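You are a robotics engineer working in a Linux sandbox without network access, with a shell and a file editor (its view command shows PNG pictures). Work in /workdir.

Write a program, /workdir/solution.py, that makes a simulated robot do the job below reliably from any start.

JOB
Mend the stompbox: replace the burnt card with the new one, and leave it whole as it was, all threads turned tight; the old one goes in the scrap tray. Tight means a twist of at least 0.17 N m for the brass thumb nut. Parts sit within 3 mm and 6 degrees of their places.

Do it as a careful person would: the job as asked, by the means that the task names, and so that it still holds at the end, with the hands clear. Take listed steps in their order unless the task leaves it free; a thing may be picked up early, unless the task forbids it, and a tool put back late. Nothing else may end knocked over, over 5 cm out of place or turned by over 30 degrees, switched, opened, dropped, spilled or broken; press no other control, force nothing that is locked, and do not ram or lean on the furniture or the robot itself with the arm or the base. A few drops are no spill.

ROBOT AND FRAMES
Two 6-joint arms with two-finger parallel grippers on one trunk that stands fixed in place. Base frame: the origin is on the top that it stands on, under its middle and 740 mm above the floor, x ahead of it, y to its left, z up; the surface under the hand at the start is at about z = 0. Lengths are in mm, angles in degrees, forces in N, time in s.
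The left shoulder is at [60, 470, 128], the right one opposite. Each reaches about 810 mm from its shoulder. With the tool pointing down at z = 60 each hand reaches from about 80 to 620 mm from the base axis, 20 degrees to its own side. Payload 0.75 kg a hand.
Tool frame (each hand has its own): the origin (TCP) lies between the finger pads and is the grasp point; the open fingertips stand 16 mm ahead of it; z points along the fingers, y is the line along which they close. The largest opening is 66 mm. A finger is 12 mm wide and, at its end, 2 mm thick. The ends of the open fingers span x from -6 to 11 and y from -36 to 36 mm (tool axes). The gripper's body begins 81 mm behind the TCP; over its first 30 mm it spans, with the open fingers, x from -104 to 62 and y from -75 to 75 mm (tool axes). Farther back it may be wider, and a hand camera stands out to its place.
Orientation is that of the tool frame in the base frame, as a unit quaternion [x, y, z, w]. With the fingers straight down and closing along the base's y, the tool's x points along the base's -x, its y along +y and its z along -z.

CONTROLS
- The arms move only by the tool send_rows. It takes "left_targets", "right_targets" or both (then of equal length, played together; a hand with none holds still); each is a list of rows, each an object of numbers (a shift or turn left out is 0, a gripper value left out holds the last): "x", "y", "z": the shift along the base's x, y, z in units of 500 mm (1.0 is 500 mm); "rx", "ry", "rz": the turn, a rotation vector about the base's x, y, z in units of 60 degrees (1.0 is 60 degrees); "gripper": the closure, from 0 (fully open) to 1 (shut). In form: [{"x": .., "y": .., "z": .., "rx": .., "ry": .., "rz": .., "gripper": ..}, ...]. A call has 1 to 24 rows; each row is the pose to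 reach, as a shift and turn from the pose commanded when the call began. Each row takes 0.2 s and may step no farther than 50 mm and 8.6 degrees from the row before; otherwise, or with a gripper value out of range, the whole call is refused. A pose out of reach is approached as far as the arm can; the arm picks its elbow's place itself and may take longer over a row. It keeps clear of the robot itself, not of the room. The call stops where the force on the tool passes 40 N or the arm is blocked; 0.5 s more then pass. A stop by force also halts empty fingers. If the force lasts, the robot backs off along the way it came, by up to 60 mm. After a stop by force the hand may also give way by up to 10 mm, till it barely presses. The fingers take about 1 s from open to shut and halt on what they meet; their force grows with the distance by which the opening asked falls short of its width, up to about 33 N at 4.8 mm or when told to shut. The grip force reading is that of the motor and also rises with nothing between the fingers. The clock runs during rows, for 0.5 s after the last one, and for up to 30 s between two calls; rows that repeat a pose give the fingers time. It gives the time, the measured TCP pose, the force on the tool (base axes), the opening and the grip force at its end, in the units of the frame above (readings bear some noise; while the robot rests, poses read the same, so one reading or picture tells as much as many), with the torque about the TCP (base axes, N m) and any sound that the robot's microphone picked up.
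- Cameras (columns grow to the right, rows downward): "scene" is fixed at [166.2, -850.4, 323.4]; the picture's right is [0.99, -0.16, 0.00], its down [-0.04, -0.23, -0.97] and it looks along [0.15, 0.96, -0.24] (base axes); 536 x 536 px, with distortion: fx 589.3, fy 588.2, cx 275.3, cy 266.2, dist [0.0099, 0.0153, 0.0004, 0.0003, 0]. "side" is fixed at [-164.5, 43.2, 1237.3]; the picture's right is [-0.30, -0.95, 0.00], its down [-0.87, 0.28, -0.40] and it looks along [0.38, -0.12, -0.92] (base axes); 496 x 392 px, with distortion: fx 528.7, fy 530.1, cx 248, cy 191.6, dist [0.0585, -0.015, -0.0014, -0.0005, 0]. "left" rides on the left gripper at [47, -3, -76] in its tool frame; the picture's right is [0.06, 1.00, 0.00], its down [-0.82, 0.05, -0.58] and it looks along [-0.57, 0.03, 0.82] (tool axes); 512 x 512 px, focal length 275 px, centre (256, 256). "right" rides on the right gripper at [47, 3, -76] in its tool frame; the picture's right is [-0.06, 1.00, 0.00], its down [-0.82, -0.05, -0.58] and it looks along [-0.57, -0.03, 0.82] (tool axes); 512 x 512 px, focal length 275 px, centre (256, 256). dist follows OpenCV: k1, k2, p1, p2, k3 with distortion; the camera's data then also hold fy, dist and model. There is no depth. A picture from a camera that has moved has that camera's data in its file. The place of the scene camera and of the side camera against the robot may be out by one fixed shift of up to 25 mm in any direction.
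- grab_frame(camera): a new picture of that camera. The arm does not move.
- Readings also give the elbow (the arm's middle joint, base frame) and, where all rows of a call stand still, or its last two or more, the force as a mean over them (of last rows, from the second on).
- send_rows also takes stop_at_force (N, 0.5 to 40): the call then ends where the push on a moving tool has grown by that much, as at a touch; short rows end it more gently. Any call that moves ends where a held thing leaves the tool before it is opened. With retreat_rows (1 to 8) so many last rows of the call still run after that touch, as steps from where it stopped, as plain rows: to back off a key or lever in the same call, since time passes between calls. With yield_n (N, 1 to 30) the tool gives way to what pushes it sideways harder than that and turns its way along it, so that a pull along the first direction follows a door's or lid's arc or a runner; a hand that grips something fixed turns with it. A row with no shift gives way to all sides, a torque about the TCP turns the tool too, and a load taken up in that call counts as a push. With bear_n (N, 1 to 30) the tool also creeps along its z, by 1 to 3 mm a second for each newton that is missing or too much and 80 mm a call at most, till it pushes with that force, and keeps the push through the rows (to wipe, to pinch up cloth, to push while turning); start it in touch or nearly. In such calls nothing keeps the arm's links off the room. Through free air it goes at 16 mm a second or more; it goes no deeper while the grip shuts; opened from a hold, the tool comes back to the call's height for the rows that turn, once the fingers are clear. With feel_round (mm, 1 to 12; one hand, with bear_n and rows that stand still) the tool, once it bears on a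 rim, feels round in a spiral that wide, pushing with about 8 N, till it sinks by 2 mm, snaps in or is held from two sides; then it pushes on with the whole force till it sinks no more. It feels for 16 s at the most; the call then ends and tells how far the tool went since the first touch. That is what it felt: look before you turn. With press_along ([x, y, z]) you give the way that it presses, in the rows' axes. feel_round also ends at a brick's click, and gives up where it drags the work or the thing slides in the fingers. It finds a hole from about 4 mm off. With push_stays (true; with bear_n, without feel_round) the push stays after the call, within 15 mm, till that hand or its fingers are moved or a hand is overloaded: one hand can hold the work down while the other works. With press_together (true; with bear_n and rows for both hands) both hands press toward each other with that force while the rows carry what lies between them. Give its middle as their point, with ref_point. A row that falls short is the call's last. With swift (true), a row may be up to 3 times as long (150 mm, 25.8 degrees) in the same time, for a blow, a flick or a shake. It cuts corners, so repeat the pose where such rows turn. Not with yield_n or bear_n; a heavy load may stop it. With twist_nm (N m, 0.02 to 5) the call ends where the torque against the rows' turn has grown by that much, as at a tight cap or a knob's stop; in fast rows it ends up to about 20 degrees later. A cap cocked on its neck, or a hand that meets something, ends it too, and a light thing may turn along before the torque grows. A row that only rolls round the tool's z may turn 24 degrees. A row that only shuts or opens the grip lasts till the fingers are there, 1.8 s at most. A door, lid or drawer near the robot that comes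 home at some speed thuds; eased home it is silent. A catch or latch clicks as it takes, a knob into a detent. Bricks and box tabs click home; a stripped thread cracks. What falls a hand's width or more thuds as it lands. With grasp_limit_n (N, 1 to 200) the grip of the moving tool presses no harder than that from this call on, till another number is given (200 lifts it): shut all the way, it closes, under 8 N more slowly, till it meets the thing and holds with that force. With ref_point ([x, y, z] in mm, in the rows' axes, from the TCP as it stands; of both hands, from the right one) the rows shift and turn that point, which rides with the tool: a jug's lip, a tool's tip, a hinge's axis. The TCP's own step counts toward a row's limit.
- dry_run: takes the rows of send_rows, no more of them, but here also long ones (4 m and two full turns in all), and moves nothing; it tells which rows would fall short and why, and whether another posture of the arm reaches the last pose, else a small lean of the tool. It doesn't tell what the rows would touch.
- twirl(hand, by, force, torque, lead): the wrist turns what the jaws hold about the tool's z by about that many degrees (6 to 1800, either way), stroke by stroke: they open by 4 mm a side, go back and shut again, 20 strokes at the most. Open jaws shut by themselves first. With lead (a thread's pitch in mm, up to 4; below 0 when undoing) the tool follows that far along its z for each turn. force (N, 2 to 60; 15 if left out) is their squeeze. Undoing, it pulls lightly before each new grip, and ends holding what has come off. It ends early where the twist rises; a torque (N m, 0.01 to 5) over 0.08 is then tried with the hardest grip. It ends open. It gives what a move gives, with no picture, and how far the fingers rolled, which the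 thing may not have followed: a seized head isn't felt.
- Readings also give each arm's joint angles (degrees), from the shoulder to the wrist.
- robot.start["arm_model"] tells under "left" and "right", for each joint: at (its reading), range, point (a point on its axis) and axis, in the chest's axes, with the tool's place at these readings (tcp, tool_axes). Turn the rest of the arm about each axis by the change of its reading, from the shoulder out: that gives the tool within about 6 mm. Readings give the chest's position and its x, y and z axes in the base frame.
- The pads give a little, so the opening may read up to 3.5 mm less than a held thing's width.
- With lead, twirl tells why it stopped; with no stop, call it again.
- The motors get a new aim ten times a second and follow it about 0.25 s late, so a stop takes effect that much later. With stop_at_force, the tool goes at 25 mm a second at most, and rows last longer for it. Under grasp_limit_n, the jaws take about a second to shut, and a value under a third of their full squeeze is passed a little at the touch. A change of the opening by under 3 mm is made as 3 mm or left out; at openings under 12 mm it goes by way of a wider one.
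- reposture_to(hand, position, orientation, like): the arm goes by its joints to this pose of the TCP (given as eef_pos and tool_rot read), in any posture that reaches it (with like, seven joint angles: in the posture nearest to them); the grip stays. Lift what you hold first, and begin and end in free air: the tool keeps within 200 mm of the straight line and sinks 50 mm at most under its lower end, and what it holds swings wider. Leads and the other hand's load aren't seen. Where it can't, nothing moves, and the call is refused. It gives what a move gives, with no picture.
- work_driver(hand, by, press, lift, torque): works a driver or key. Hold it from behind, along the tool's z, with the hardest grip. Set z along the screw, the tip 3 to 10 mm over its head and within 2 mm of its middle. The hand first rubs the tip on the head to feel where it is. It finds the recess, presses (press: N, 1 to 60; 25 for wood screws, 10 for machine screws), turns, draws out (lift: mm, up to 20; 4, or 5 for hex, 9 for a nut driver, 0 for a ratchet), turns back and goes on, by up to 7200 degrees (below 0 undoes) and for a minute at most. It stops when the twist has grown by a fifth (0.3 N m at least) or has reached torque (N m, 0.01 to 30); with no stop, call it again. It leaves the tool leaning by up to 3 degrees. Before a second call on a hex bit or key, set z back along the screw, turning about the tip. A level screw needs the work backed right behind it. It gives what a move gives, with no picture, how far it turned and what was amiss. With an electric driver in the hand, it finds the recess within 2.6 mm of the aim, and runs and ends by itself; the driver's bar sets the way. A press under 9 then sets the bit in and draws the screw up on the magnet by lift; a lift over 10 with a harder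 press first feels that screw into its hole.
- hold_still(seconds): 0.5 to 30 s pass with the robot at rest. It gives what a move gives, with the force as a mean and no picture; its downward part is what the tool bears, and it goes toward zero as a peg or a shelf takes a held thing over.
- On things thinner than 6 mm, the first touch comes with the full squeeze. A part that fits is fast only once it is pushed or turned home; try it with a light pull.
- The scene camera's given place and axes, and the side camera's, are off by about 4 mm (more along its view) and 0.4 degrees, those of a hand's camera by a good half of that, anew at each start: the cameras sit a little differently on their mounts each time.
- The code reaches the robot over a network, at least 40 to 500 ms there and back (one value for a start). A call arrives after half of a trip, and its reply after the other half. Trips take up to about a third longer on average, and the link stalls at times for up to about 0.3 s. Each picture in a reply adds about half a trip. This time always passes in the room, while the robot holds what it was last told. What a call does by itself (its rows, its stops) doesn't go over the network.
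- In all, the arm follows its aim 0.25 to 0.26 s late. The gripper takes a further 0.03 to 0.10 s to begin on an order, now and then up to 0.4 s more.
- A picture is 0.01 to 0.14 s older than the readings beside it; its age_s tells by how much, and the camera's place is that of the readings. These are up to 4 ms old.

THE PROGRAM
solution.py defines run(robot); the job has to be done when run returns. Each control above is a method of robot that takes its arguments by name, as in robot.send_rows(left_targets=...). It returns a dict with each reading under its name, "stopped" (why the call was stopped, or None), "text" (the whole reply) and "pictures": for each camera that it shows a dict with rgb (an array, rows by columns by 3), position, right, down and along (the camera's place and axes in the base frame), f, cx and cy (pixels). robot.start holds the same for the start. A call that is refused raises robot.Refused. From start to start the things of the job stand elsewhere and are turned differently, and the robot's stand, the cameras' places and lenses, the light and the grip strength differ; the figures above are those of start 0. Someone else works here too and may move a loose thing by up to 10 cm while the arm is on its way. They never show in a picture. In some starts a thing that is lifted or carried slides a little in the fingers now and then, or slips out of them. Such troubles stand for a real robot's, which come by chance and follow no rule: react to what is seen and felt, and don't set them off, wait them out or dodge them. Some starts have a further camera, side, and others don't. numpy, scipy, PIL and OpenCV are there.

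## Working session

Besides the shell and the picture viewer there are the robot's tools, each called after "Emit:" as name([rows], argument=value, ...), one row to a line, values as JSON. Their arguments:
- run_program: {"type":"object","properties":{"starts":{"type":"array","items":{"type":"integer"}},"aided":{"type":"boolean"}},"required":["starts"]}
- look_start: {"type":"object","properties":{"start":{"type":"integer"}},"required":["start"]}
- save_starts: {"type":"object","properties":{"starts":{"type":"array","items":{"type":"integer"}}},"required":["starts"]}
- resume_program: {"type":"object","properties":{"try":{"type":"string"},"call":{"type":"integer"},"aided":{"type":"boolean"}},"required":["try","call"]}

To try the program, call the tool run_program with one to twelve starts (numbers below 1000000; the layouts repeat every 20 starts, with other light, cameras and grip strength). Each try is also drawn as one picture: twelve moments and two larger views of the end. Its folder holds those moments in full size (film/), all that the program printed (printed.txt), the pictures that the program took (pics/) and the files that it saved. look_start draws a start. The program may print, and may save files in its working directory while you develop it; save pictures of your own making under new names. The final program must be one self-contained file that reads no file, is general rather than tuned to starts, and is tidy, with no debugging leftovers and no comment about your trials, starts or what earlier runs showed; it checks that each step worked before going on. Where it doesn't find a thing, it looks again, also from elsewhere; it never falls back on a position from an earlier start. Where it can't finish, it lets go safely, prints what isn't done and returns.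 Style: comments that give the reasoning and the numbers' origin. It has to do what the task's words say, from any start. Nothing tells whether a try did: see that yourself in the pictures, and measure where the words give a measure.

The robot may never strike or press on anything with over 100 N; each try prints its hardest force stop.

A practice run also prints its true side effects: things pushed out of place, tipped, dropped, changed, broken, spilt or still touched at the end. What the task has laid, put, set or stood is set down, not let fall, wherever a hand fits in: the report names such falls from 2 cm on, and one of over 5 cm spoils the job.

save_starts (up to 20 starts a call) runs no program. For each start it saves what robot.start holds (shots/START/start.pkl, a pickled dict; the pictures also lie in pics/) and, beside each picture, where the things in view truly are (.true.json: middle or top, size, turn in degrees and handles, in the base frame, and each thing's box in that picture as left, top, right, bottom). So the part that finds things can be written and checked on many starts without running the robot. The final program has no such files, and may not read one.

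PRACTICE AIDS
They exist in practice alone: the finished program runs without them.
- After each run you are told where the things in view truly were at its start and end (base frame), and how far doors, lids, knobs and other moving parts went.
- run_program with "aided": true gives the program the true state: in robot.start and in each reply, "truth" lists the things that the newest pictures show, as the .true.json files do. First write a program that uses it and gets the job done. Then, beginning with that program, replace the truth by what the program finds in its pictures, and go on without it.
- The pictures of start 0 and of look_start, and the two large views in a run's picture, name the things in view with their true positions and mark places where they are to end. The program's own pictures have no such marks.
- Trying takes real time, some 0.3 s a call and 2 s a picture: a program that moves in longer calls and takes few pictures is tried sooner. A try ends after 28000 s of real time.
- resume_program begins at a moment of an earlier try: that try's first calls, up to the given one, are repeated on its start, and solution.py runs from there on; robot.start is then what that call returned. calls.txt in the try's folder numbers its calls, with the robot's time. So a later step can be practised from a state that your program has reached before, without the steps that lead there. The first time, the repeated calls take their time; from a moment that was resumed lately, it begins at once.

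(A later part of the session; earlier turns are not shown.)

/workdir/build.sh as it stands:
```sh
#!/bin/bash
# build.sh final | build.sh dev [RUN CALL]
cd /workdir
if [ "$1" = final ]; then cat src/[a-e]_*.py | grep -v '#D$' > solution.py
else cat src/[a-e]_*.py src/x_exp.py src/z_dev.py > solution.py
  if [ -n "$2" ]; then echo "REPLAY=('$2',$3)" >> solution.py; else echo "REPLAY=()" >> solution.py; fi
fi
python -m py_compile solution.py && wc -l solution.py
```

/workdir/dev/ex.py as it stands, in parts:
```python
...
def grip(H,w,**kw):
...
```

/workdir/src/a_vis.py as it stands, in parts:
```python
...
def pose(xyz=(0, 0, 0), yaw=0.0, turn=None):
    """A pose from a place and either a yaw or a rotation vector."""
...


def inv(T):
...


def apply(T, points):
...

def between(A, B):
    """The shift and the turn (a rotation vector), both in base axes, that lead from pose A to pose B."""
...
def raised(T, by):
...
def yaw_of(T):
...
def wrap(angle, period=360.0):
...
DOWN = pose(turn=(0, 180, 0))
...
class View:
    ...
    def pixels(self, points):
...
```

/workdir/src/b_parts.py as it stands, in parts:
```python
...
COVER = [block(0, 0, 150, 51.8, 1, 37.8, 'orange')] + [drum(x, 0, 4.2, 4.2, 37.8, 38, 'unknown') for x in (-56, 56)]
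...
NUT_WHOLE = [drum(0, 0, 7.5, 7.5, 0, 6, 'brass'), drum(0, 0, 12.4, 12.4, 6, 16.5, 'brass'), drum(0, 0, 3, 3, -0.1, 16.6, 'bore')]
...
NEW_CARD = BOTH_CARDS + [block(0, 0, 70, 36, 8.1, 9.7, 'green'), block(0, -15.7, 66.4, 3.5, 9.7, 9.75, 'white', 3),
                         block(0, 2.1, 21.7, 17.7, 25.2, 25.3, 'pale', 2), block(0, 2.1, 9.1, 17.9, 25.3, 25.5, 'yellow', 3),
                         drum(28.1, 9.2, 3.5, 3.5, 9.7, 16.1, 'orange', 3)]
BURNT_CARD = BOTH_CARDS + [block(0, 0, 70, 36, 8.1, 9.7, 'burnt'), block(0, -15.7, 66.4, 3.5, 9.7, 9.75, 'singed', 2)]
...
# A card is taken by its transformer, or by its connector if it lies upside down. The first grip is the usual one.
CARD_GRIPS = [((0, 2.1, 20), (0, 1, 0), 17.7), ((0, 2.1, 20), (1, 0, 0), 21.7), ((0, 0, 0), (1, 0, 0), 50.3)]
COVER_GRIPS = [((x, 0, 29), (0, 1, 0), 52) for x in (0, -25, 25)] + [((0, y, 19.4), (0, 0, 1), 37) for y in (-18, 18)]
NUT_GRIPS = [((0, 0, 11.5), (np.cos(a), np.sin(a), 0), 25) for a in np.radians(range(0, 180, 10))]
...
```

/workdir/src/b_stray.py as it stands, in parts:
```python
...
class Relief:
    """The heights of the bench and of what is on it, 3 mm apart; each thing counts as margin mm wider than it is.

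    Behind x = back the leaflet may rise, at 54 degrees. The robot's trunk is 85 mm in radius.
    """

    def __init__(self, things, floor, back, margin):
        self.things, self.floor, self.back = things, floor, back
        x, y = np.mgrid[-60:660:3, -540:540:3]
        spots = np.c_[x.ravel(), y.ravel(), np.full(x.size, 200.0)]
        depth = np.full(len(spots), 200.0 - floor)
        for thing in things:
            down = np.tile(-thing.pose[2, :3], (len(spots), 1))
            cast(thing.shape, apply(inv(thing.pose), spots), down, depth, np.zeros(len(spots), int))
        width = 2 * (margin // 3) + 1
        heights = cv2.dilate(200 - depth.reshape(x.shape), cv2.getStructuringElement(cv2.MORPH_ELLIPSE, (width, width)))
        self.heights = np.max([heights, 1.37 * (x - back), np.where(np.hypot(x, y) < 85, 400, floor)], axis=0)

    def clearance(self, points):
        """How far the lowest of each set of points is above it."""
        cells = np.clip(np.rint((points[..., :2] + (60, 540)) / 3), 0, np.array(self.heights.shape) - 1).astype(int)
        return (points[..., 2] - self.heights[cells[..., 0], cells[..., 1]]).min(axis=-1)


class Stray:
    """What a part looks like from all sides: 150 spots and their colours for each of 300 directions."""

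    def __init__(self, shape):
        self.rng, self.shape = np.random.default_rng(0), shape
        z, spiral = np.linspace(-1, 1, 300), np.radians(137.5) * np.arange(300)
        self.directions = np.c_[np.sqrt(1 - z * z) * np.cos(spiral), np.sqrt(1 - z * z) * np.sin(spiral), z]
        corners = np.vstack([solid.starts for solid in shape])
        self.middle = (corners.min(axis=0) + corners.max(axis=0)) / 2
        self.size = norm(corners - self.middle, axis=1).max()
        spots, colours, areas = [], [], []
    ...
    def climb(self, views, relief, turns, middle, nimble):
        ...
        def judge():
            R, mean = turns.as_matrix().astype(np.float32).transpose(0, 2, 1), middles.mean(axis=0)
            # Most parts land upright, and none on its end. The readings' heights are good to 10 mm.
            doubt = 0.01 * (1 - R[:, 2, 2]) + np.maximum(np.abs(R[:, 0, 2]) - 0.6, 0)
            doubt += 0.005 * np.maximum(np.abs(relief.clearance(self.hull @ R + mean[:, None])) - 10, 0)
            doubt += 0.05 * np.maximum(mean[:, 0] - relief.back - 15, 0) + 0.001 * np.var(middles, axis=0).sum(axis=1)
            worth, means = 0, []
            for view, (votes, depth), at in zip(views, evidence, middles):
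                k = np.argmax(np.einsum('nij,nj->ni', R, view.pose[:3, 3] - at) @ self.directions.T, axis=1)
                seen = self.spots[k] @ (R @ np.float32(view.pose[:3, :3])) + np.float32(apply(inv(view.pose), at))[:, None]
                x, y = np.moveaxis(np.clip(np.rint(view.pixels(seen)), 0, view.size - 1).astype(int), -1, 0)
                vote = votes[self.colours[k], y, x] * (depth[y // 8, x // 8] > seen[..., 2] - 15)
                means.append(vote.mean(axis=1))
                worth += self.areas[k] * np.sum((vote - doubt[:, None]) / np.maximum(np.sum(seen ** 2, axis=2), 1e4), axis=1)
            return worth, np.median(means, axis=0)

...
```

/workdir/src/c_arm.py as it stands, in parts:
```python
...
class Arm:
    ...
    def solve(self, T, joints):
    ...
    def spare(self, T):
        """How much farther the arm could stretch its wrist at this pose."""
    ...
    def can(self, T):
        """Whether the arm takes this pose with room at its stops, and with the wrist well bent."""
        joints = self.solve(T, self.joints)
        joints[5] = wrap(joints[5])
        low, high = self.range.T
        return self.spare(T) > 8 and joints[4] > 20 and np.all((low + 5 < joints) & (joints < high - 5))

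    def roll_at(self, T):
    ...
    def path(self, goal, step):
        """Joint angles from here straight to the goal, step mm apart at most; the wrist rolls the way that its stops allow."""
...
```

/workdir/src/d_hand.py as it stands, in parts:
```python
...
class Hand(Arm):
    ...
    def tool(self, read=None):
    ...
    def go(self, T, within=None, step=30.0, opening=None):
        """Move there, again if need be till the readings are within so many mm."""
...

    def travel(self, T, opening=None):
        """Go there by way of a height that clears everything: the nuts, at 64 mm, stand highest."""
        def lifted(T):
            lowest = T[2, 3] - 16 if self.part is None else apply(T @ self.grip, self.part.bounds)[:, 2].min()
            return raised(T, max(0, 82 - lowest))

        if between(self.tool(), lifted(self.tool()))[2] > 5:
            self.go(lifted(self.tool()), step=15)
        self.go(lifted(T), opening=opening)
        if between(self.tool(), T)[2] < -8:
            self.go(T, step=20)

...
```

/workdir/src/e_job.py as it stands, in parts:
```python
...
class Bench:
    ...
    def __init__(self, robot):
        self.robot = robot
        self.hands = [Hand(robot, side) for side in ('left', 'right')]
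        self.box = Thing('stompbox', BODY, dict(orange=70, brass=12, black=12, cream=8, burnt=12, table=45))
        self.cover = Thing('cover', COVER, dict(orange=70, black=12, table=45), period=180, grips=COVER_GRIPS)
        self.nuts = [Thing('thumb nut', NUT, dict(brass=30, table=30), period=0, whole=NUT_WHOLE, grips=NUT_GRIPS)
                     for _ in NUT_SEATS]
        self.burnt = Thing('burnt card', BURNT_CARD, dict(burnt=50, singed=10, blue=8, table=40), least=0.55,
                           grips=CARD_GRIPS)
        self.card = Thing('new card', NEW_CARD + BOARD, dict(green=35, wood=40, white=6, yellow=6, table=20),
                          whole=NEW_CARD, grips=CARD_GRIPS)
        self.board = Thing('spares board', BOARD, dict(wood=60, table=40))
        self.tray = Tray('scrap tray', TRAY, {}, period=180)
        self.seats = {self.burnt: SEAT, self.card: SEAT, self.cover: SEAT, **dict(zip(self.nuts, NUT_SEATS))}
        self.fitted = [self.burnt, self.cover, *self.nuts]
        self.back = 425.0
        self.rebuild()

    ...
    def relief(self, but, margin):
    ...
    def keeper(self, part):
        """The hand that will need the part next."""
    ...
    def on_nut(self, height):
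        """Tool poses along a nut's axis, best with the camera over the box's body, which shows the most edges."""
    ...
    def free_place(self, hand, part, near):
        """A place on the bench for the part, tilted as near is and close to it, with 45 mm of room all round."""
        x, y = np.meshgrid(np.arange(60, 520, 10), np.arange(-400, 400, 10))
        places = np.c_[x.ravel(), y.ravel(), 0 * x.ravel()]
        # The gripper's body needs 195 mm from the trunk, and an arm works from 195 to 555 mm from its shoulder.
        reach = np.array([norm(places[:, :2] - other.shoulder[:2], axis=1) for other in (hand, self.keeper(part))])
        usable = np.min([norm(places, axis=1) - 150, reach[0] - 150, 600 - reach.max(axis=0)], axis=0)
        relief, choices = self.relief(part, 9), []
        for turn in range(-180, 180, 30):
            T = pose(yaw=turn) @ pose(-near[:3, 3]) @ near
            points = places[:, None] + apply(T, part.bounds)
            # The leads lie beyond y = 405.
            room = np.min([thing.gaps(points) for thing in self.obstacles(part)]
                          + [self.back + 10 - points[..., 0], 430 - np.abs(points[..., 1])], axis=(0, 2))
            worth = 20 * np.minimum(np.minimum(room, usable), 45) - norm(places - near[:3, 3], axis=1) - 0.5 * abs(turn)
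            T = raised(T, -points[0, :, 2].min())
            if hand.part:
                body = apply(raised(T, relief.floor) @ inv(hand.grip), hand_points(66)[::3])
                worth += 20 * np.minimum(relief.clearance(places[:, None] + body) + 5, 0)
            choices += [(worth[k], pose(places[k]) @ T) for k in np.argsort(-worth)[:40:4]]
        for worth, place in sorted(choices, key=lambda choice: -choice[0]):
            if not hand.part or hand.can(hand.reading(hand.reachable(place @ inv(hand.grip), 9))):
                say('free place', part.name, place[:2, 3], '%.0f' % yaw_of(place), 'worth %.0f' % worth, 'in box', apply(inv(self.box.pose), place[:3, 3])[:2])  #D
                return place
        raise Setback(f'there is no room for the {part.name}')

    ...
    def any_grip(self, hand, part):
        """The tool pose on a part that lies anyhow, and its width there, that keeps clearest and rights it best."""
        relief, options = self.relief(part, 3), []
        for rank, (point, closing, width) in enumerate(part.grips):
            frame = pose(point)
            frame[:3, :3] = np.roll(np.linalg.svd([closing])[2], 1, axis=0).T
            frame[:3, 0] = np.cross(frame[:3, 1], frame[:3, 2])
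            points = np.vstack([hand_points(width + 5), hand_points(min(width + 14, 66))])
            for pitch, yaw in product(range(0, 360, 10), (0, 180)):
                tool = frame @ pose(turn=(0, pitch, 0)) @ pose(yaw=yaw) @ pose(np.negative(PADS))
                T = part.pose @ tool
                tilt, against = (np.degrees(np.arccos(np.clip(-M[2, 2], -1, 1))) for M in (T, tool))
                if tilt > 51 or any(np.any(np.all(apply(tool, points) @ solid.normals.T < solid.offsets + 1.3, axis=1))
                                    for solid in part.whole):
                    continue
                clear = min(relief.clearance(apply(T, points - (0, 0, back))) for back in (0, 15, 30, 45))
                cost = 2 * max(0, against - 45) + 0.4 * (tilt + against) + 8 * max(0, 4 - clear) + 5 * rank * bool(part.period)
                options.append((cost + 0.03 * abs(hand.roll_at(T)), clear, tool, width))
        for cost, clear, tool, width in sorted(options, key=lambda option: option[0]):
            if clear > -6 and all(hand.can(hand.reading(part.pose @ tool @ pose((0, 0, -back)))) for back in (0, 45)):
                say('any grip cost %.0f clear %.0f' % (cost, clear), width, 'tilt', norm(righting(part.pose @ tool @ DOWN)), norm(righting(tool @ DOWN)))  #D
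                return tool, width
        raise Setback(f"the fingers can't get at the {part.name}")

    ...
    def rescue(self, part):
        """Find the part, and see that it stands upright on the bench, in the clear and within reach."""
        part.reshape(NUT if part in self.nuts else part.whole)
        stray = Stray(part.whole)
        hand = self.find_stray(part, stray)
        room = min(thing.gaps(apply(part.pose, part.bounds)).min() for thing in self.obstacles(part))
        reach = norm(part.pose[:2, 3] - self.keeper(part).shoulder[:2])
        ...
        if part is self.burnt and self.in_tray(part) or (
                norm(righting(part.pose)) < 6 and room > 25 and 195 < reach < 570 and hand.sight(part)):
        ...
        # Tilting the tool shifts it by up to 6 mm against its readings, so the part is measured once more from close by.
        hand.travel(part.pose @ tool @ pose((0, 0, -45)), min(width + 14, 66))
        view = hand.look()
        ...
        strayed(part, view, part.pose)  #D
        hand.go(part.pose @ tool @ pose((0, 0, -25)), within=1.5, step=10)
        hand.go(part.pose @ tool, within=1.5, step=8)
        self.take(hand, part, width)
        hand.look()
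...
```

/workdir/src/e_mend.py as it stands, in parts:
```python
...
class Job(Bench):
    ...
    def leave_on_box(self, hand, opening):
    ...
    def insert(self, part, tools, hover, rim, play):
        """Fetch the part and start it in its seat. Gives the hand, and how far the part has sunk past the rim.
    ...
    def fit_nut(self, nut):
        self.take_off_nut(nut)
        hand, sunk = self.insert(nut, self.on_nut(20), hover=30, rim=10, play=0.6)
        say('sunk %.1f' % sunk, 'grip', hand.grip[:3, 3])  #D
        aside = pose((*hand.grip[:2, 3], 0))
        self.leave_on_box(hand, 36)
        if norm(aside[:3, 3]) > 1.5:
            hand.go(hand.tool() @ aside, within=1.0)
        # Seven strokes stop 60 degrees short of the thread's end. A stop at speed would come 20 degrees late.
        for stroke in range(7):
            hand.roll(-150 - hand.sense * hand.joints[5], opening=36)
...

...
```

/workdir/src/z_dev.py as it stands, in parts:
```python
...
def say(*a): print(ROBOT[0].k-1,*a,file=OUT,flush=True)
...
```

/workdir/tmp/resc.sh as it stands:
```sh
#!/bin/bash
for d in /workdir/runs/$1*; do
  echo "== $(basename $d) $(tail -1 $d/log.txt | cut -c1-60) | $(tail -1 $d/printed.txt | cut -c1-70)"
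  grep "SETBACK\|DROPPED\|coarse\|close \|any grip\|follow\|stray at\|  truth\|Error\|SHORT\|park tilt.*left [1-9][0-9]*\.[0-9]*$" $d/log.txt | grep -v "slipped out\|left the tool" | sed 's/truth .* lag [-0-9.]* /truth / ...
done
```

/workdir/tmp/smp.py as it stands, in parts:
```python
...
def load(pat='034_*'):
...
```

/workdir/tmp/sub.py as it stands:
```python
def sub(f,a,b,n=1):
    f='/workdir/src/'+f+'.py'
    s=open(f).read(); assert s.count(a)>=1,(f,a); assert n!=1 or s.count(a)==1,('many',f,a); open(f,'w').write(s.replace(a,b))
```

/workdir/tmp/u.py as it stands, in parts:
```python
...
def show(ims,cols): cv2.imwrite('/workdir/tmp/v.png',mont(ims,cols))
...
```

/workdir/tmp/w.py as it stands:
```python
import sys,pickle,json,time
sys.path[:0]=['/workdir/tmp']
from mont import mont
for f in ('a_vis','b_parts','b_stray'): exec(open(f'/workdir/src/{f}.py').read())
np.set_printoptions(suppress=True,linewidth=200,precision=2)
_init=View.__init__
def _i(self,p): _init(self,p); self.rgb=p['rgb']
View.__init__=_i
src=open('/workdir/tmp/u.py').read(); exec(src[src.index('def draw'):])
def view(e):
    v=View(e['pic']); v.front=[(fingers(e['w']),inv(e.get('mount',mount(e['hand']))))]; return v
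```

```bash
cd /workdir; tmp/resc.sh 036
```

```text
== 036_start24 358 ===== end cpu 171 t=911 | Not done: take off the cover; put the burnt card in the tray; plug in 
142 DROPPED cover from [161.45 78.42 254.42]
147 #20 coarse cover 0.06 [ 30.51 188.45 31.81] tilt 8
149 #21 coarse cover 0.26 [ 71.64 145.75 60.77] tilt 110
155 #24 close cover 0.33 [ 71.3 142.15 20.88] tilt 172
155 stray at [ 70.62 144.76 40.2 ] tilt 172 room 4 reach 325
155 truth 
155 any grip cost 296 clear 1 52 tilt 46.38221955084246 139.99999978219867
159 #25 follow 0.26 [-2.1 12.14 -4.57]
161 SHORT stopped in row 6 (left hand): the force on the tool passed its limit at 40 N (the readings are from after the stop); the commanded pose is n
163 SETBACK the left hand met something on its way
168 #26 coarse cover 0.23 [ 65.27 144.33 61.95] tilt 124
174 #29 close cover 0.31 [ 69.01 143.37 22.37] tilt 172
174 stray at [ 69.34 145.94 41.7 ] tilt 172 room 14 reach 324
174 truth 
174 any grip cost 276 clear 5 52 tilt 47.381313720733004 139.99999978219867
178 #30 follow 0.26 [-1.53 12.07 -6.07]
188 park tilt 140.40958882729598 50 left 90.40958404846836
200 SHORT None {'left hand out of reach, approached as far as the arm can': 'row 2 (row 2: joint 4 at its end (1 is at the shoulder); short by 4.0 mm 
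202 SETBACK the left hand met something on its way
203 park tilt 140.40958409686428 50 left 90.40958404846765
230 SETBACK the cover doesn't stand where it was set down
234 #34 coarse cover 0.27 [ 97.59 176.61 56.35] tilt 141
240 #37 close cover 0.10 [ 52.77 219.28 58.01] tilt 109
242 #38 coarse cover 0.39 [ 96.78 178.42 54.15] tilt 91
248 #41 close cover 0.02 [ 60.14 161.11 63.58] tilt 113
250 #42 coarse cover 0.06 [ 25.32 233.36 23.4 ] tilt 3
252 #43 coarse cover 0.55 [ 79.25 187.48 81.67] tilt 105
258 #46 close cover 0.03 [ 50.31 222.61 63.41] tilt 94
260 #47 coarse cover 0.03 [ 30.43 233.36 55.11] tilt 28
262 #48 coarse cover 0.00 [-58.18 259.53 10.26] tilt 0
265 #49 coarse cover 0.00 [111.31 114.02 427.94] tilt 0
265 SETBACK the cover is nowhere in sight
268 #50 coarse cover 0.26 [ 95.29 163.41 55.63] tilt 36
274 #53 close cover 0.10 [ 60.67 166.88 65.02] tilt 90
276 #54 coarse cover 0.30 [ 88.41 177.24 63.03] tilt 100
282 #57 close cover 0.12 [ 54.25 215.45 63.04] tilt 115
284 #58 coarse cover 0.04 [ 32.34 237.33 32.29] tilt 5
286 #59 coarse cover 0.51 [ 71.03 186.49 100.2 ] tilt 86
292 #62 close cover 0.01 [ 55.01 221.74 62.7 ] tilt 104
294 #63 coarse cover 0.03 [ 31.25 232.87 49.31] tilt 27
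296 #64 coarse cover 0.02 [-18.58 231.04 62.39] tilt 39
299 #65 coarse cover 0.00 [ 46.98 108.4 428.33] tilt 0
299 SETBACK the cover is nowhere in sight
302 #66 coarse cover 0.26 [ 95.08 171.48 55.54] tilt 138
308 #69 close cover 0.12 [ 53.78 223.89 58.09] tilt 86
310 #70 coarse cover 0.28 [ 85.82 177.14 66.92] tilt 107
316 #73 close cover 0.07 [ 56.65 219.03 64.88] tilt 116
318 #74 coarse cover 0.06 [ 23.12 230.34 29.33] tilt 3
320 #75 coarse cover 0.55 [ 79.73 187.66 83.02] tilt 104
326 #78 close cover 0.04 [ 49.96 224.13 65.83] tilt 100
328 #79 coarse cover 0.03 [ 32.16 237.86 58.31] tilt 26
330 #80 coarse cover 0.00 [-73.38 393.41 10.94] tilt 0
333 #81 coarse cover 0.00 [ 49.37 -134.24 426.99] tilt 0
333 SETBACK the cover is nowhere in sight
336 #82 coarse cover 0.28 [ 97.25 175.94 55.67] tilt 140
342 #85 close cover 0.09 [ 56.05 212.49 66. ] tilt 73
344 #86 coarse cover 0.32 [ 94.67 174.12 54.41] tilt 106
350 #89 close cover 0.16 [ 57.73 225.34 57.15] tilt 144
350 stray at [ 57.66 236.89 72.87] tilt 144 room 36 reach 233
350 truth 
350 any grip cost 232 clear 24 52 tilt 13.708127782781881 129.99999983029707
353 #90 follow 0.29 [-32.51 -61.72 -4.7 ]
354 SHORT stopped in row 8 (left hand): the force on the tool passed its limit at 40 N (the readings are from after the stop); the commanded pose is n
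356 SETBACK the left hand met something on its way
== 036_start25 800 ===== end cpu 115 t=1441 | The stompbox is mended.
46 DROPPED nut from [325.25 51.23 56.43]
53 #7 coarse nut 0.49 [324.99 56.03 22.02] tilt 37
60 #10 close nut 0.49 [321.83 54.08 17.73] tilt 5
60 stray at [321.83 54.08 9.48] tilt 0 room 30 reach 492
60 truth brass thu 328,54,9/83/0 brass thu 176,-38,55/-148/0
181 DROPPED burnt card from [236.56 -32.91 86.28]
186 #29 coarse burnt card 0.28 [ 182.92 -104.41 58.17] tilt 83
192 #32 close burnt card 0.05 [ 192.38 -107.02 24.22] tilt 103
195 #33 coarse burnt card 0.17 [215.52 -17.37 30.96] tilt 105
202 #36 close burnt card 0.18 [219.52 -7.45 21.4 ] tilt 111
202 stray at [227.51 -14.44 25.07] tilt 103 room -35 reach 485
202 truth burnt car 223,-17,26/-136/105
202 any grip cost 165 clear 9 50.3 tilt 3.3183209266412637 99.99999989845732
205 #37 follow 0.19 [-2.41 -0.66 0.97]
212 park tilt 100.21364626527773 45 left 55.21364630531639
246 SETBACK the burnt card doesn't stand where it was set down
250 #41 coarse burnt card 0.30 [ 217.03 -260.18 15.79] tilt 7
257 #44 close burnt card 0.27 [ 221.36 -260.2 9.91] tilt 22
257 stray at [ 214.72 -255.09 1.67] tilt 32 room 30 reach 265
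257 truth burnt car 221,-269,14/-134/32
257 any grip cost 20 clear 11 21.7 tilt 1.9179161708748447 29.999999940000013
261 #45 follow 0.30 [ 2.75 -2.73 5.55]
269 DROPPED burnt card from [ 210.5 -257.55 34.04]
276 #47 coarse burnt card 0.39 [ 213.71 -260.88 18.5 ] tilt 10
283 #50 close burnt card 0.37 [ 214.4 -259.58 11.89] tilt 6
283 stray at [ 215.54 -260.99 -0.17] tilt 1 room 40 reach 260
283 truth burnt car 215,-268,13/-131/0
284 any grip cost 0 clear 14 17.7 tilt 0.8670233509533691 6.800241634439481e-21
287 #52 follow 0.36 [-1.76 -1.64 7.14]
378 DROPPED new card from [277.09 100.25 69.47]
384 #72 coarse new card 0.21 [281.88 112.27 21.51] tilt 26
391 #75 close new card 0.20 [283.03 112.47 18.44] tilt 28
391 stray at [276.8 113.48 5.22] tilt 31 room -1 reach 417
391 truth new card 288,113,14/-107/32
391 any grip cost 17 clear 4 17.7 tilt 31.47551485523636 5.681541443412347e-22
395 #76 follow 0.30 [ 2.62 -1.53 1.58]
403 DROPPED new card from [277.42 113.3 63.81]
411 #78 coarse new card 0.26 [262.99 108.24 23.29] tilt 32
417 #81 close new card 0.25 [263.1 108.07 17.31] tilt 9
417 stray at [261.91 106.98 2.82] tilt 11 room 2 reach 415
417 truth new card 268,109,14/-58/11
417 any grip cost 4 clear 10 17.7 tilt 10.908236407331653 5.681541443412347e-22
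420 #82 follow 0.28 [ 1.71 -1.75 2.65]
428 DROPPED new card from [252.54 119.71 61.23]
435 #84 coarse new card 0.22 [256.75 123.35 14.99] tilt 20
442 #87 close new card 0.23 [258.09 123.69 14.16] tilt 32
442 stray at [251.57 121. 4.71] tilt 32 room -1 reach 398
442 truth new card 263,125,14/-64/32
442 any grip cost 13 clear 5 17.7 tilt 31.543402038054026 5.681541443412347e-22
445 #88 follow 0.25 [ 6.69 -3.11 4.3 ]
== 036_start26 294 ===== end cpu 91 t=692 | Not done: plug in the new card; put the cover back; tighten the first 
51 DROPPED nut from [295.99 78.39 42.16]
58 #9 coarse nut 0.50 [294.72 81.01 13.63] tilt 7
64 #12 close nut 0.49 [296.19 79.89 9.98] tilt 4
64 stray at [296.19 79.89 1.73] tilt 0 room 26 reach 456
64 truth brass thu 298,84,9/174/0 brass thu 409,-58,55/-65/0
105 DROPPED nut from [ 409.42 -121.54 64.49]
113 #19 coarse nut 0.48 [ 411.34 -124.57 16.77] tilt 31
120 #22 close nut 0.50 [ 409.79 -124.01 8.67] tilt 7
120 stray at [ 409.79 -124.01 0.42] tilt 0 room 35 reach 492
120 truth brass thu 298,84,9/174/0 brass thu 411,-132,9/-173/0
227 DROPPED new card from [340.91 107.04 79.42]
232 #42 coarse new card 0.48 [413.93 127.4 16.79] tilt 177
239 #45 close new card 0.49 [416.65 128.67 12. ] tilt 175
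239 stray at [416.36 127.68 24.76] tilt 179 room 32 reach 696
239 truth new card 417,131,13/-54/180
239 SETBACK the fingers can't get at the new card
241 #46 coarse new card 0.53 [416.21 129.61 12.98] tilt 163
248 #49 close new card 0.48 [415.63 128.83 14.09] tilt 175
248 stray at [415.76 127.66 23.63] tilt 178 room 32 reach 696
248 truth new card 417,131,13/-54/180
248 SETBACK the fingers can't get at the new card
250 #50 coarse new card 0.50 [414.91 128.75 24.36] tilt 160
257 #53 close new card 0.48 [416.46 127.86 13.38] tilt 175
257 stray at [415.87 128.25 23.42] tilt 178 room 31 reach 696
257 truth new card 417,131,13/-54/180
257 SETBACK the fingers can't get at the new card
259 #54 coarse new card 0.50 [415.71 129.14 22.63] tilt 162
266 #57 close new card 0.48 [415.5 128.7 15.76] tilt 174
266 stray at [416.22 127.47 25.16] tilt 179 room 32 reach 696
266 truth new card 417,131,13/-54/180
266 SETBACK the fingers can't get at the new card
268 #58 coarse new card 0.49 [416.37 128.8 17.46] tilt 164
275 #61 close new card 0.49 [416.89 128.3 11.69] tilt 175
275 stray at [415.69 127.98 23.57] tilt 177 room 31 reach 696
275 truth new card 417,131,13/-54/180
275 SETBACK the fingers can't get at the new card
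277 #62 coarse new card 0.53 [416.25 129.36 13.18] tilt 163
284 #65 close new card 0.49 [416.32 128.48 12.81] tilt 175
284 stray at [415.72 128.08 23.27] tilt 178 room 31 reach 696
284 truth new card 417,131,13/-54/180
284 SETBACK the fingers can't get at the new card
286 #66 coarse new card 0.53 [416.11 129.31 13.44] tilt 164
293 #69 close new card 0.48 [415.49 128.97 15.09] tilt 176
293 stray at [415.46 128.2 23.73] tilt 177 room 31 reach 696
293 truth new card 417,131,13/-54/180
293 SETBACK the fingers can't get at the new card
```

```bash
cd /workdir/tmp; cat > vs.py <<'EOF'
from w import *
SH={'thumb nut':NUT_WHOLE,'cover':COVER,'new card':NEW_CARD,'burnt card':BURNT_CARD}
ims=[]; sz=int(sys.argv[3]) if len(sys.argv)>3 else 300
for run,ks in eval(sys.argv[1]):
    L=pickle.load(open('/workdir/runs/%s/log.pkl'%run,'rb'))
    for k in ks:
        e=L[k]; v=view(e); im=v.rgb[...,::-1].copy()
        for j,(n,T) in enumerate(e.get('stray',[])):
            eye=inv(T)[:3,3]
            for s in SH[n]:
                fc=s.normals@eye>s.offsets; m=fc[s.faces[:,0]]|fc[s.faces[:,1]]
                if len(s.low)==20: m&=np.arange(60)<40
                for a,b in zip(s.starts[m],s.ends[m]):
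                    p,q=[tuple(np.rint(np.clip(v.pixels(apply(T,x)),-3e3,3e3)*8).astype(int)) for x in (a,b)]; cv2.line(im,p,q,[(255,255,0),(0,255,0)][j%2],1,cv2.LINE_AA,3)
        im=cv2.resize(im,(sz,sz),interpolation=cv2.INTER_AREA); cv2.putText(im,'%d'%k,(3,15),0,0.5,(0,255,255),1); ims.append(im)
show(ims,int(sys.argv[2]))
EOF
python vs.py "[('036_start24',[20,21,24,25,34,37,38,43])]" 4
```

```text
(no output)
```

View /workdir/tmp/v.png

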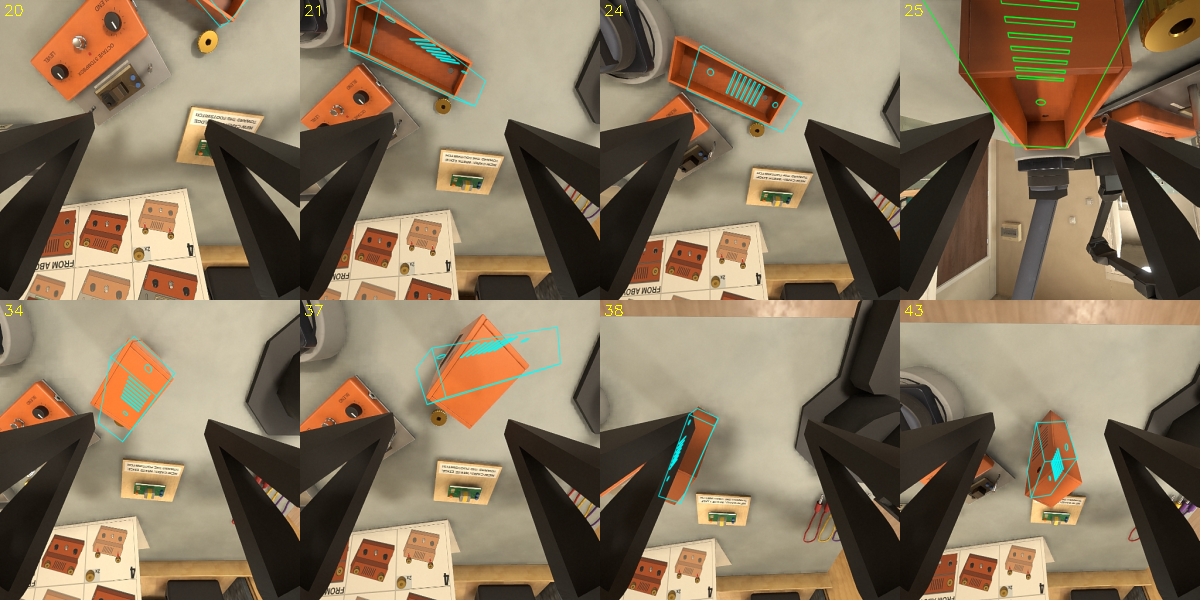

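```bash
cd /workdir; PYTHONPATH=tmp python - <<'EOF'
from sub import sub
sub('b_stray',"""    Behind x = back the leaflet may rise, at 54 degrees. The robot's trunk is 85 mm in radius.""","""    Behind x = back the leaflet may rise, at 54 degrees.""")
sub('b_stray',"""        self.heights = np.max([heights, 1.37 * (x - back), np.where(np.hypot(x, y) < 85, 400, floor)], axis=0)""","""        self.heights = np.maximum(heights, 1.37 * (x - back))""")
sub('b_stray',"""

class Stray:""","""
    def room(self, points):
        \"\"\"The clearance, or the distance from the robot's trunk if that is less; the robot keeps 75 mm from its axis.\"\"\"
        return np.minimum(self.clearance(points), norm(points[..., :2], axis=-1).min(axis=-1) - 75)


class Stray:""")
sub('b_stray',"""            # Most parts land upright, and none on its end. The readings' heights are good to 10 mm.
            doubt = 0.01 * (1 - R[:, 2, 2]) + np.maximum(np.abs(R[:, 0, 2]) - 0.6, 0)""","""            # Most parts land upright, and few on their ends. The readings' heights are good to 10 mm.
            doubt = 0.01 * (1 - R[:, 2, 2]) + 0.2 * np.maximum(np.abs(R[:, 0, 2]) - 0.6, 0)""")
sub('b_parts',"((0, 0, 0), (1, 0, 0), 50.3)]","((0, 0, -2.5), (1, 0, 0), 50.3)]")
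sub('b_parts',"for x in (0, -25, 25)] + [((0, y, 19.4), (0, 0, 1), 37) for y in (-18, 18)]","for x in (0, -25, 25, -55, 55)]\nCOVER_GRIPS += [((0, y, 19.4), (0, 0, 1), 37) for y in (-18, 18)]")
sub('c_arm','''        """Whether the arm takes this pose with room at its stops, and with the wrist well bent."""
        joints = self.solve(T, self.joints)
        joints[5] = wrap(joints[5])
        low, high = self.range.T
        return self.spare(T) > 8 and joints[4] > 20 and np.all((low + 5 < joints) & (joints < high - 5))
''','''        """Whether the arm gets to this pose with room at its stops, and without straightening its wrist."""
        if self.spare(T) < 8:
            return False
        path, (low, high) = self.path(T, 40)[1:], self.range.T
        return path[:, 4].min() > 25 and np.all((low + 5 < path) & (path < high - 5))
''')
sub('d_hand','''    def travel(self, T, opening=None):
        """Go there by way of a height that clears everything: the nuts, at 64 mm, stand highest."""''','''    def travel(self, T, opening=None, top=64):
        """Go there by way of a height that clears everything; as a rule the nuts, at 64 mm, stand highest."""''')
sub('d_hand',"return raised(T, max(0, 82 - lowest))","return raised(T, max(0, top + 18 - lowest))")
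sub('e_job',"""        reach = np.array([norm(places[:, :2] - other.shoulder[:2], axis=1) for other in (hand, self.keeper(part))])
        usable = np.min([norm(places, axis=1) - 150, reach[0] - 150, 600 - reach.max(axis=0)], axis=0)
""","""        reach, later = (norm(places[:, :2] - other.shoulder[:2], axis=1) for other in (hand, self.keeper(part)))
        usable = np.min([norm(places, axis=1) - 150, reach - 150, 600 - reach], axis=0)
        cost = norm(places - near[:3, 3], axis=1) + (2 if part.period else 6) * np.maximum(later - 555, 0)
""")
sub('e_job',"45) - norm(places - near[:3, 3], axis=1) - 0.5 * abs(turn)","45) - cost - 0.5 * abs(turn)")
sub('e_job',"np.minimum(relief.clearance(places[:, None] + body) + 5, 0)","np.minimum(relief.room(places[:, None] + body) + 5, 0)")
sub('e_job',"clear = min(relief.clearance(apply","clear = min(relief.room(apply")
sub('e_job',"""        hand.travel(part.pose @ tool @ pose((0, 0, -45)), min(width + 14, 66))""","""        top = max(64, apply(part.pose, part.bounds)[:, 2].max() + 20)
        hand.travel(part.pose @ tool @ pose((0, 0, -45)), min(width + 14, 66), top)""")
sub('e_job',"""        hand.go(part.pose @ tool @ pose((0, 0, -25)), within=1.5, step=10)
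        hand.go(part.pose @ tool, within=1.5, step=8)
""","""        for back in (33, 22, 11, 0):
            hand.go(part.pose @ tool @ pose((0, 0, -back)), within=1.5, step=6)
""")
sub('e_job',"+ 5 * rank * bool(part.period)","+ 3 * rank * bool(part.period)")
sub('e_mend',"""        hand, sunk = self.insert(nut, self.on_nut(20), hover=30, rim=10, play=0.6)
        say('sunk %.1f' % sunk, 'grip', hand.grip[:3, 3])  #D
        aside = pose((*hand.grip[:2, 3], 0))
        self.leave_on_box(hand, 36)
        if norm(aside[:3, 3]) > 1.5:
            hand.go(hand.tool() @ aside, within=1.0)
""","""        hand, sunk = self.insert(nut, self.on_nut(20), hover=30, rim=10, play=0.6)
        # The nut may have slid in the fingers, but the strokes have to turn about its axis.
        on_axis = hand.grip @ pose((0, 0, 20), yaw_of(inv(hand.grip) @ DOWN)) @ DOWN
        say('sunk %.1f' % sunk, 'off axis', between(np.eye(4), on_axis))  #D
        self.leave_on_box(hand, 36)
        if norm(between(np.eye(4), on_axis)[[0, 1, 3, 4]]) > 2:
            hand.go(hand.tool() @ on_axis, within=1.0)
""")
EOF
cat > src/x_exp.py <<'EOF'

def experiment(job): pass
SEED=0
def DROP(part,S):
    S.setdefault('cnt',{}); k=S['cnt'][part]=S['cnt'].get(part,0)+1
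    return k<=3 and S['rng'].random()<0.45
EOF
grep -n "^22[6-9] \|^23[0-9] " runs/036_start26/log.txt | cut -c1-100 | head -20; ./build.sh dev 036_start26 238
```

```text
152:227 DROPPED new card from [340.91 107.04  79.42]
153:229 settled  [344.6 104.5 109.6] f [-0.5, 0.5, -0.8] tq 0.00 w 0.0 25.8 q6 -22.1 lag 0.13  
154:230 SETBACK the new card slipped out of the fingers
155:232   #42 l saw stompbox 0.98 115 at [346.92 -31.69  -0.59] -66.2 moved [ 2.06 -2.83 -1.5   0.14
156:232   #42 l saw spares board 1.00 107 at [308.81 229.74   6.3 ] -79.0 moved [-0.83  1.45 -2.88  
157:232   #42 l saw thumb nut 1.00 62 at [296.26  81.56   4.79] -92.8 moved [-2.81 -1.47  4.32  0.  
158:232   #42 NOT FOUND thumb nut 30 None
159:232   #42 coarse new card 0.48 [413.93 127.4   16.79] tilt 177
160:234   #43 l saw thumb nut 0.71 46 at [297.94  81.57   3.45] -92.8 moved [-0.1   1.68 -1.34  0.  
161:237   #44 NOT FOUND thumb nut 30 None
162:237   #44 NOT FOUND thumb nut 30 None
163:239   #45 close new card 0.49 [416.65 128.67  12.  ] tilt 175
164:239    sharpen 133.23595505617976
165:239   stray at [416.36 127.68  24.76] tilt 179 room 32 reach 696
166:239   truth  [388.59 127.09 105.84] f [-0.9, -0.1, 0.0] tq 0.01 w 66.0 0.2 q6 46.3 lag 0.11  new
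167:239 SETBACK the fingers can't get at the new card
1725 solution.py
```

```bash
cd /workdir/tmp; cat replay.py; python replay.py 036_start26 238 2>&1 | tail -5
```

```text
"""Replays a run offline with the present solution.py (dev build), in tmp/rp."""
import sys,os,glob,pickle,subprocess
run=os.path.basename(glob.glob('/workdir/runs/'+sys.argv[1]+'*')[0])
src=''.join(open(f).read() for f in sorted(glob.glob('/workdir/src/[a-e]_*.py'))+['/workdir/src/x_exp.py','/workdir/src/z_dev.py'])
os.makedirs('/workdir/tmp/rp',exist_ok=True); os.chdir('/workdir/tmp/rp')
open('s.py','w').write(src)
g={'__name__':'s'}; exec(compile(src,'s.py','exec'),g); g['REPLAY']=(run,int(sys.argv[2]) if len(sys.argv)>2 else 10**6)
class R:
    Refused=Exception; start=None
g['run'](R())
  File "s.py", line 1692, in call
    r=getattr(self.robot,name)(**kw)
      ~~~~~~~^^^^^^^^^^^^^^^^^
AttributeError: 'R' object has no attribute 'send_rows'
```

```bash
cd /workdir/tmp; grep -v "^ \|^Trace" rp/log.txt | tail -8 | cut -c1-200
```

```text
238 SETBACK 'R' object has no attribute 'send_rows'
238 SETBACK 'R' object has no attribute 'send_rows'
238 SETBACK 'R' object has no attribute 'send_rows'
238 SETBACK 'R' object has no attribute 'send_rows'
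238 Traceback (most recent call last):
AttributeError: 'R' object has no attribute 'send_rows'

238 ===== end cpu 57 t=530
```

Emit:
resume_program(try="runs/036_start26", call=238, aided=true)

```text
start 26: the program ran to its end; ended at 3276 s after 1489 calls; force stops 1, the hardest at 48 N; side effects: none; picture: runs/037_start26/film.png
truly, at the start (base frame, mm): stompbox middle [356.0, -21.0, 29.0], turned -66.0 degrees; stompbox cover middle [386.0, -8.0, 28.0], turned -66.0 degrees; new card middle [309.0, 230.0, 22.0], turned -79.0 degrees; brass thumb nut middle [363.0, 43.0, 55.0], turned -66.0 degrees; brass thumb nut middle [409.0, -59.0, 55.0], turned -66.0 degrees; scrap tray top [290.0, -231.0, 4.0], turned -121.0 degrees; spares board middle [297.0, 228.0, 8.0], turned -79.0 degrees; scrap tray middle [290.0, -231.0, 13.0], turned -121.0 degrees; stompbox leaflet middle [575.0, 3.0, 133.0], turned -92.0 degrees; blue synth plug middle [270.0, -456.0, 7.0], turned -90.0 degrees; red synth plug middle [270.0, 455.0, 7.0], turned -90.0 degrees; blue synth lead middle [386.0, -468.0, 2.0]; blue synth plug middle [270.0, -481.0, 7.0], turned -90.0 degrees; red synth lead middle [386.0, 468.0, 2.0]; red synth plug middle [270.0, 480.0, 7.0], turned -90.0 degrees; green synth plug middle [270.0, -502.0, 7.0], turned -90.0 degrees
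truly, at the end (base frame, mm): stompbox middle [351.0, -24.0, 29.0], turned -65.0 degrees; stompbox cover middle [380.0, -9.0, 28.0], turned 114.0 degrees; new card middle [381.0, -10.0, 22.0], turned -65.0 degrees; brass thumb nut middle [363.0, 112.0, 9.0], turned -149.0 degrees; brass thumb nut middle [411.0, -132.0, 9.0], turned -173.0 degrees; burnt card middle [289.0, -231.0, 17.0], turned 55.0 degrees; scrap tray top [290.0, -231.0, 4.0], turned -121.0 degrees; scrap tray middle [290.0, -231.0, 13.0], turned -121.0 degrees; blue synth plug middle [270.0, -456.0, 7.0], turned -90.0 degrees; spares board middle [297.0, 228.0, 8.0], turned -79.0 degrees; red synth plug middle [270.0, 455.0, 7.0], turned -90.0 degrees; blue synth plug middle [270.0, -481.0, 7.0], turned -90.0 degrees; red synth plug middle [270.0, 480.0, 7.0], turned -90.0 degrees; green synth plug middle [270.0, -502.0, 7.0], turned -90.0 degrees; yellow synth plug middle [270.0, 502.0, 7.0], turned -90.0 degrees; green synth plug middle [270.0, -527.0, 7.0], turned -90.0 degrees
Setback: the thumb nut slipped out of the fingers.
Setback: the thumb nut slipped out of the fingers.
Setback: the new card slipped out of the fingers.
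Setback: the new card doesn't stand where it was set down.
Setback: the new card slipped out of the fingers.
Setback: the new card doesn't stand where it was set down.
Setback: the cover was lost from sight.
Setback: the right hand met something on its way.
Setback: the cover slipped out of the fingers.
Setback: the thumb nut slipped out of the fingers.
Setback: the thumb nut slipped out of the fingers.
Setback: the thumb nut doesn't come tight.
Setback: the thumb nut isn't between the fingers.
Setback: the thumb nut won't go into its place.
Setback: the thumb nut won't go into its place.
Setback: the thumb nut won't go into its place.
Setback: the thumb nut won't go into its place.
Not done: tighten the first nut; tighten the second nut.
```

```bash
cd /workdir; tmp/resc.sh 037 | tail -n +10
```

```text
120 stray at [ 410.9 -123.68 -1.13] tilt 0 room 35 reach 493
120 truth brass thu 298,84,9/174/0 brass thu 411,-132,9/-173/0
227 DROPPED new card from [340.91 107.04 79.42]
232 #42 coarse new card 0.49 [416.22 127.54 11.94] tilt 174
239 #45 close new card 0.50 [416.99 128.18 10.38] tilt 174
239 stray at [415.59 128.09 23.23] tilt 177 room 31 reach 696
239 truth new card 417,131,13/-54/180
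239 any grip cost 290 clear 6 50.3 tilt 27.519654661500972 149.99999970000002
243 #46 follow 0.37 [-1.58 0.28 -1.94]
255 park tilt 152.6084874192616 50 left 102.60848682833785
281 SETBACK the new card doesn't stand where it was set down
285 #50 coarse new card 0.34 [177.55 106.51 11.65] tilt 117
291 #53 close new card 0.34 [178.58 105.34 13.76] tilt 111
291 stray at [177.45 117.86 19.56] tilt 113 room 50 reach 600
291 truth new card 180,109,15/-178/114
291 any grip cost 166 clear 14 50.3 tilt 13.237770995650871 99.99999989845732
294 #54 follow 0.24 [ 0.89 0.44 -2.54]
304 DROPPED new card from [177.54 116.33 36.39]
311 #55 coarse new card 0.32 [177.36 112.97 17.96] tilt 114
317 #58 close new card 0.34 [177.29 111.2 14.36] tilt 112
317 stray at [177.12 124.07 19.88] tilt 113 room 49 reach 606
317 truth new card 179,116,15/-177/114
317 any grip cost 166 clear 14 50.3 tilt 12.98010911050769 99.99999989845732
320 #59 follow 0.24 [ 0.86 1.19 -3.79]
330 park tilt 99.89335291182749 45 left 54.89335296648371
354 SHORT stopped in row 3 (left hand): the force on the tool passed its limit at 48 N (the readings are from after the stop); the commanded pose is n
359 SETBACK the new card doesn't stand where it was set down
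364 #63 coarse new card 0.34 [173.99 116.26 15.16] tilt 3
370 #66 close new card 0.32 [173.86 116.2 15.02] tilt 5
370 stray at [173.52 116.01 0.63] tilt 1 room 55 reach 597
370 truth new card 175,121,13/-146/0
370 any grip cost 2 clear 15 17.7 tilt 0.5594050883956573 5.681541443412347e-22
374 #67 follow 0.38 [1.56 1.39 1.06]
478 SETBACK the cover was lost from sight
482 #85 coarse cover 0.38 [137.27 -86.86 50.82] tilt 98
488 #88 close cover 0.51 [138.28 -93.96 14.15] tilt 178
488 stray at [137.94 -92.25 38.44] tilt 177 room 57 reach 568
488 truth 
488 any grip cost 258 clear 2 52 tilt 50.74912740314809 129.99999983029707
492 #89 follow 0.29 [-15.86 5.7 -18.04]
497 SETBACK the right hand met something on its way
502 #90 coarse cover 0.43 [127.26 -86.19 53.58] tilt 89
508 #93 close cover 0.51 [137.31 -92.22 16.03] tilt 175
508 stray at [134.63 -95.55 -1.13] tilt 1 room 58 reach 570
508 truth 
508 any grip cost 4 clear 16 52 tilt 0.6611442627470964 5.681541443412347e-22
511 #94 follow 0.37 [-0.88 3.08 2. ]
566 DROPPED cover from [201.72 -86.27 43.61]
574 #106 coarse cover 0.47 [195.12 -86.06 44.8 ] tilt 93
580 #109 close cover 0.51 [199.35 -71.93 19.99] tilt 179
580 stray at [201.01 -70.7 -0.02] tilt 2 room 34 reach 559
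580 truth 
646 DROPPED nut from [295.76 78.04 64.4 ]
653 #124 coarse nut 0.51 [258.03 126.45 8.76] tilt 10
659 #127 close nut 0.48 [258.34 122.77 3.27] tilt 16
659 stray at [258.34 122.77 -4.98] tilt 0 room 12 reach 400
659 truth brass thu 261,127,9/-95/180 brass thu 411,-132,9/-173/0
659 any grip cost 43 clear -1 25 tilt 2.919096848820857e-08 6.800241634439481e-21
662 #128 follow 0.48 [-0.16 2.34 3.29]
671 DROPPED nut from [267.16 98.99 32. ]
678 #130 coarse nut 0.46 [268.02 98.54 14.25] tilt 7
684 #133 close nut 0.47 [268.83 97.51 4.56] tilt 22
684 stray at [268.83 97.51 -3.69] tilt 0 room 41 reach 427
684 truth brass thu 272,102,9/-98/180 brass thu 411,-132,9/-173/0
1190 SETBACK the nut doesn't come tight
1212 SETBACK the nut isn't between the fingers
1378 SETBACK the nut won't go into its place
1490 SETBACK the nut won't go into its place
1611 SETBACK the nut won't go into its place
1725 SETBACK the nut won't go into its place
```

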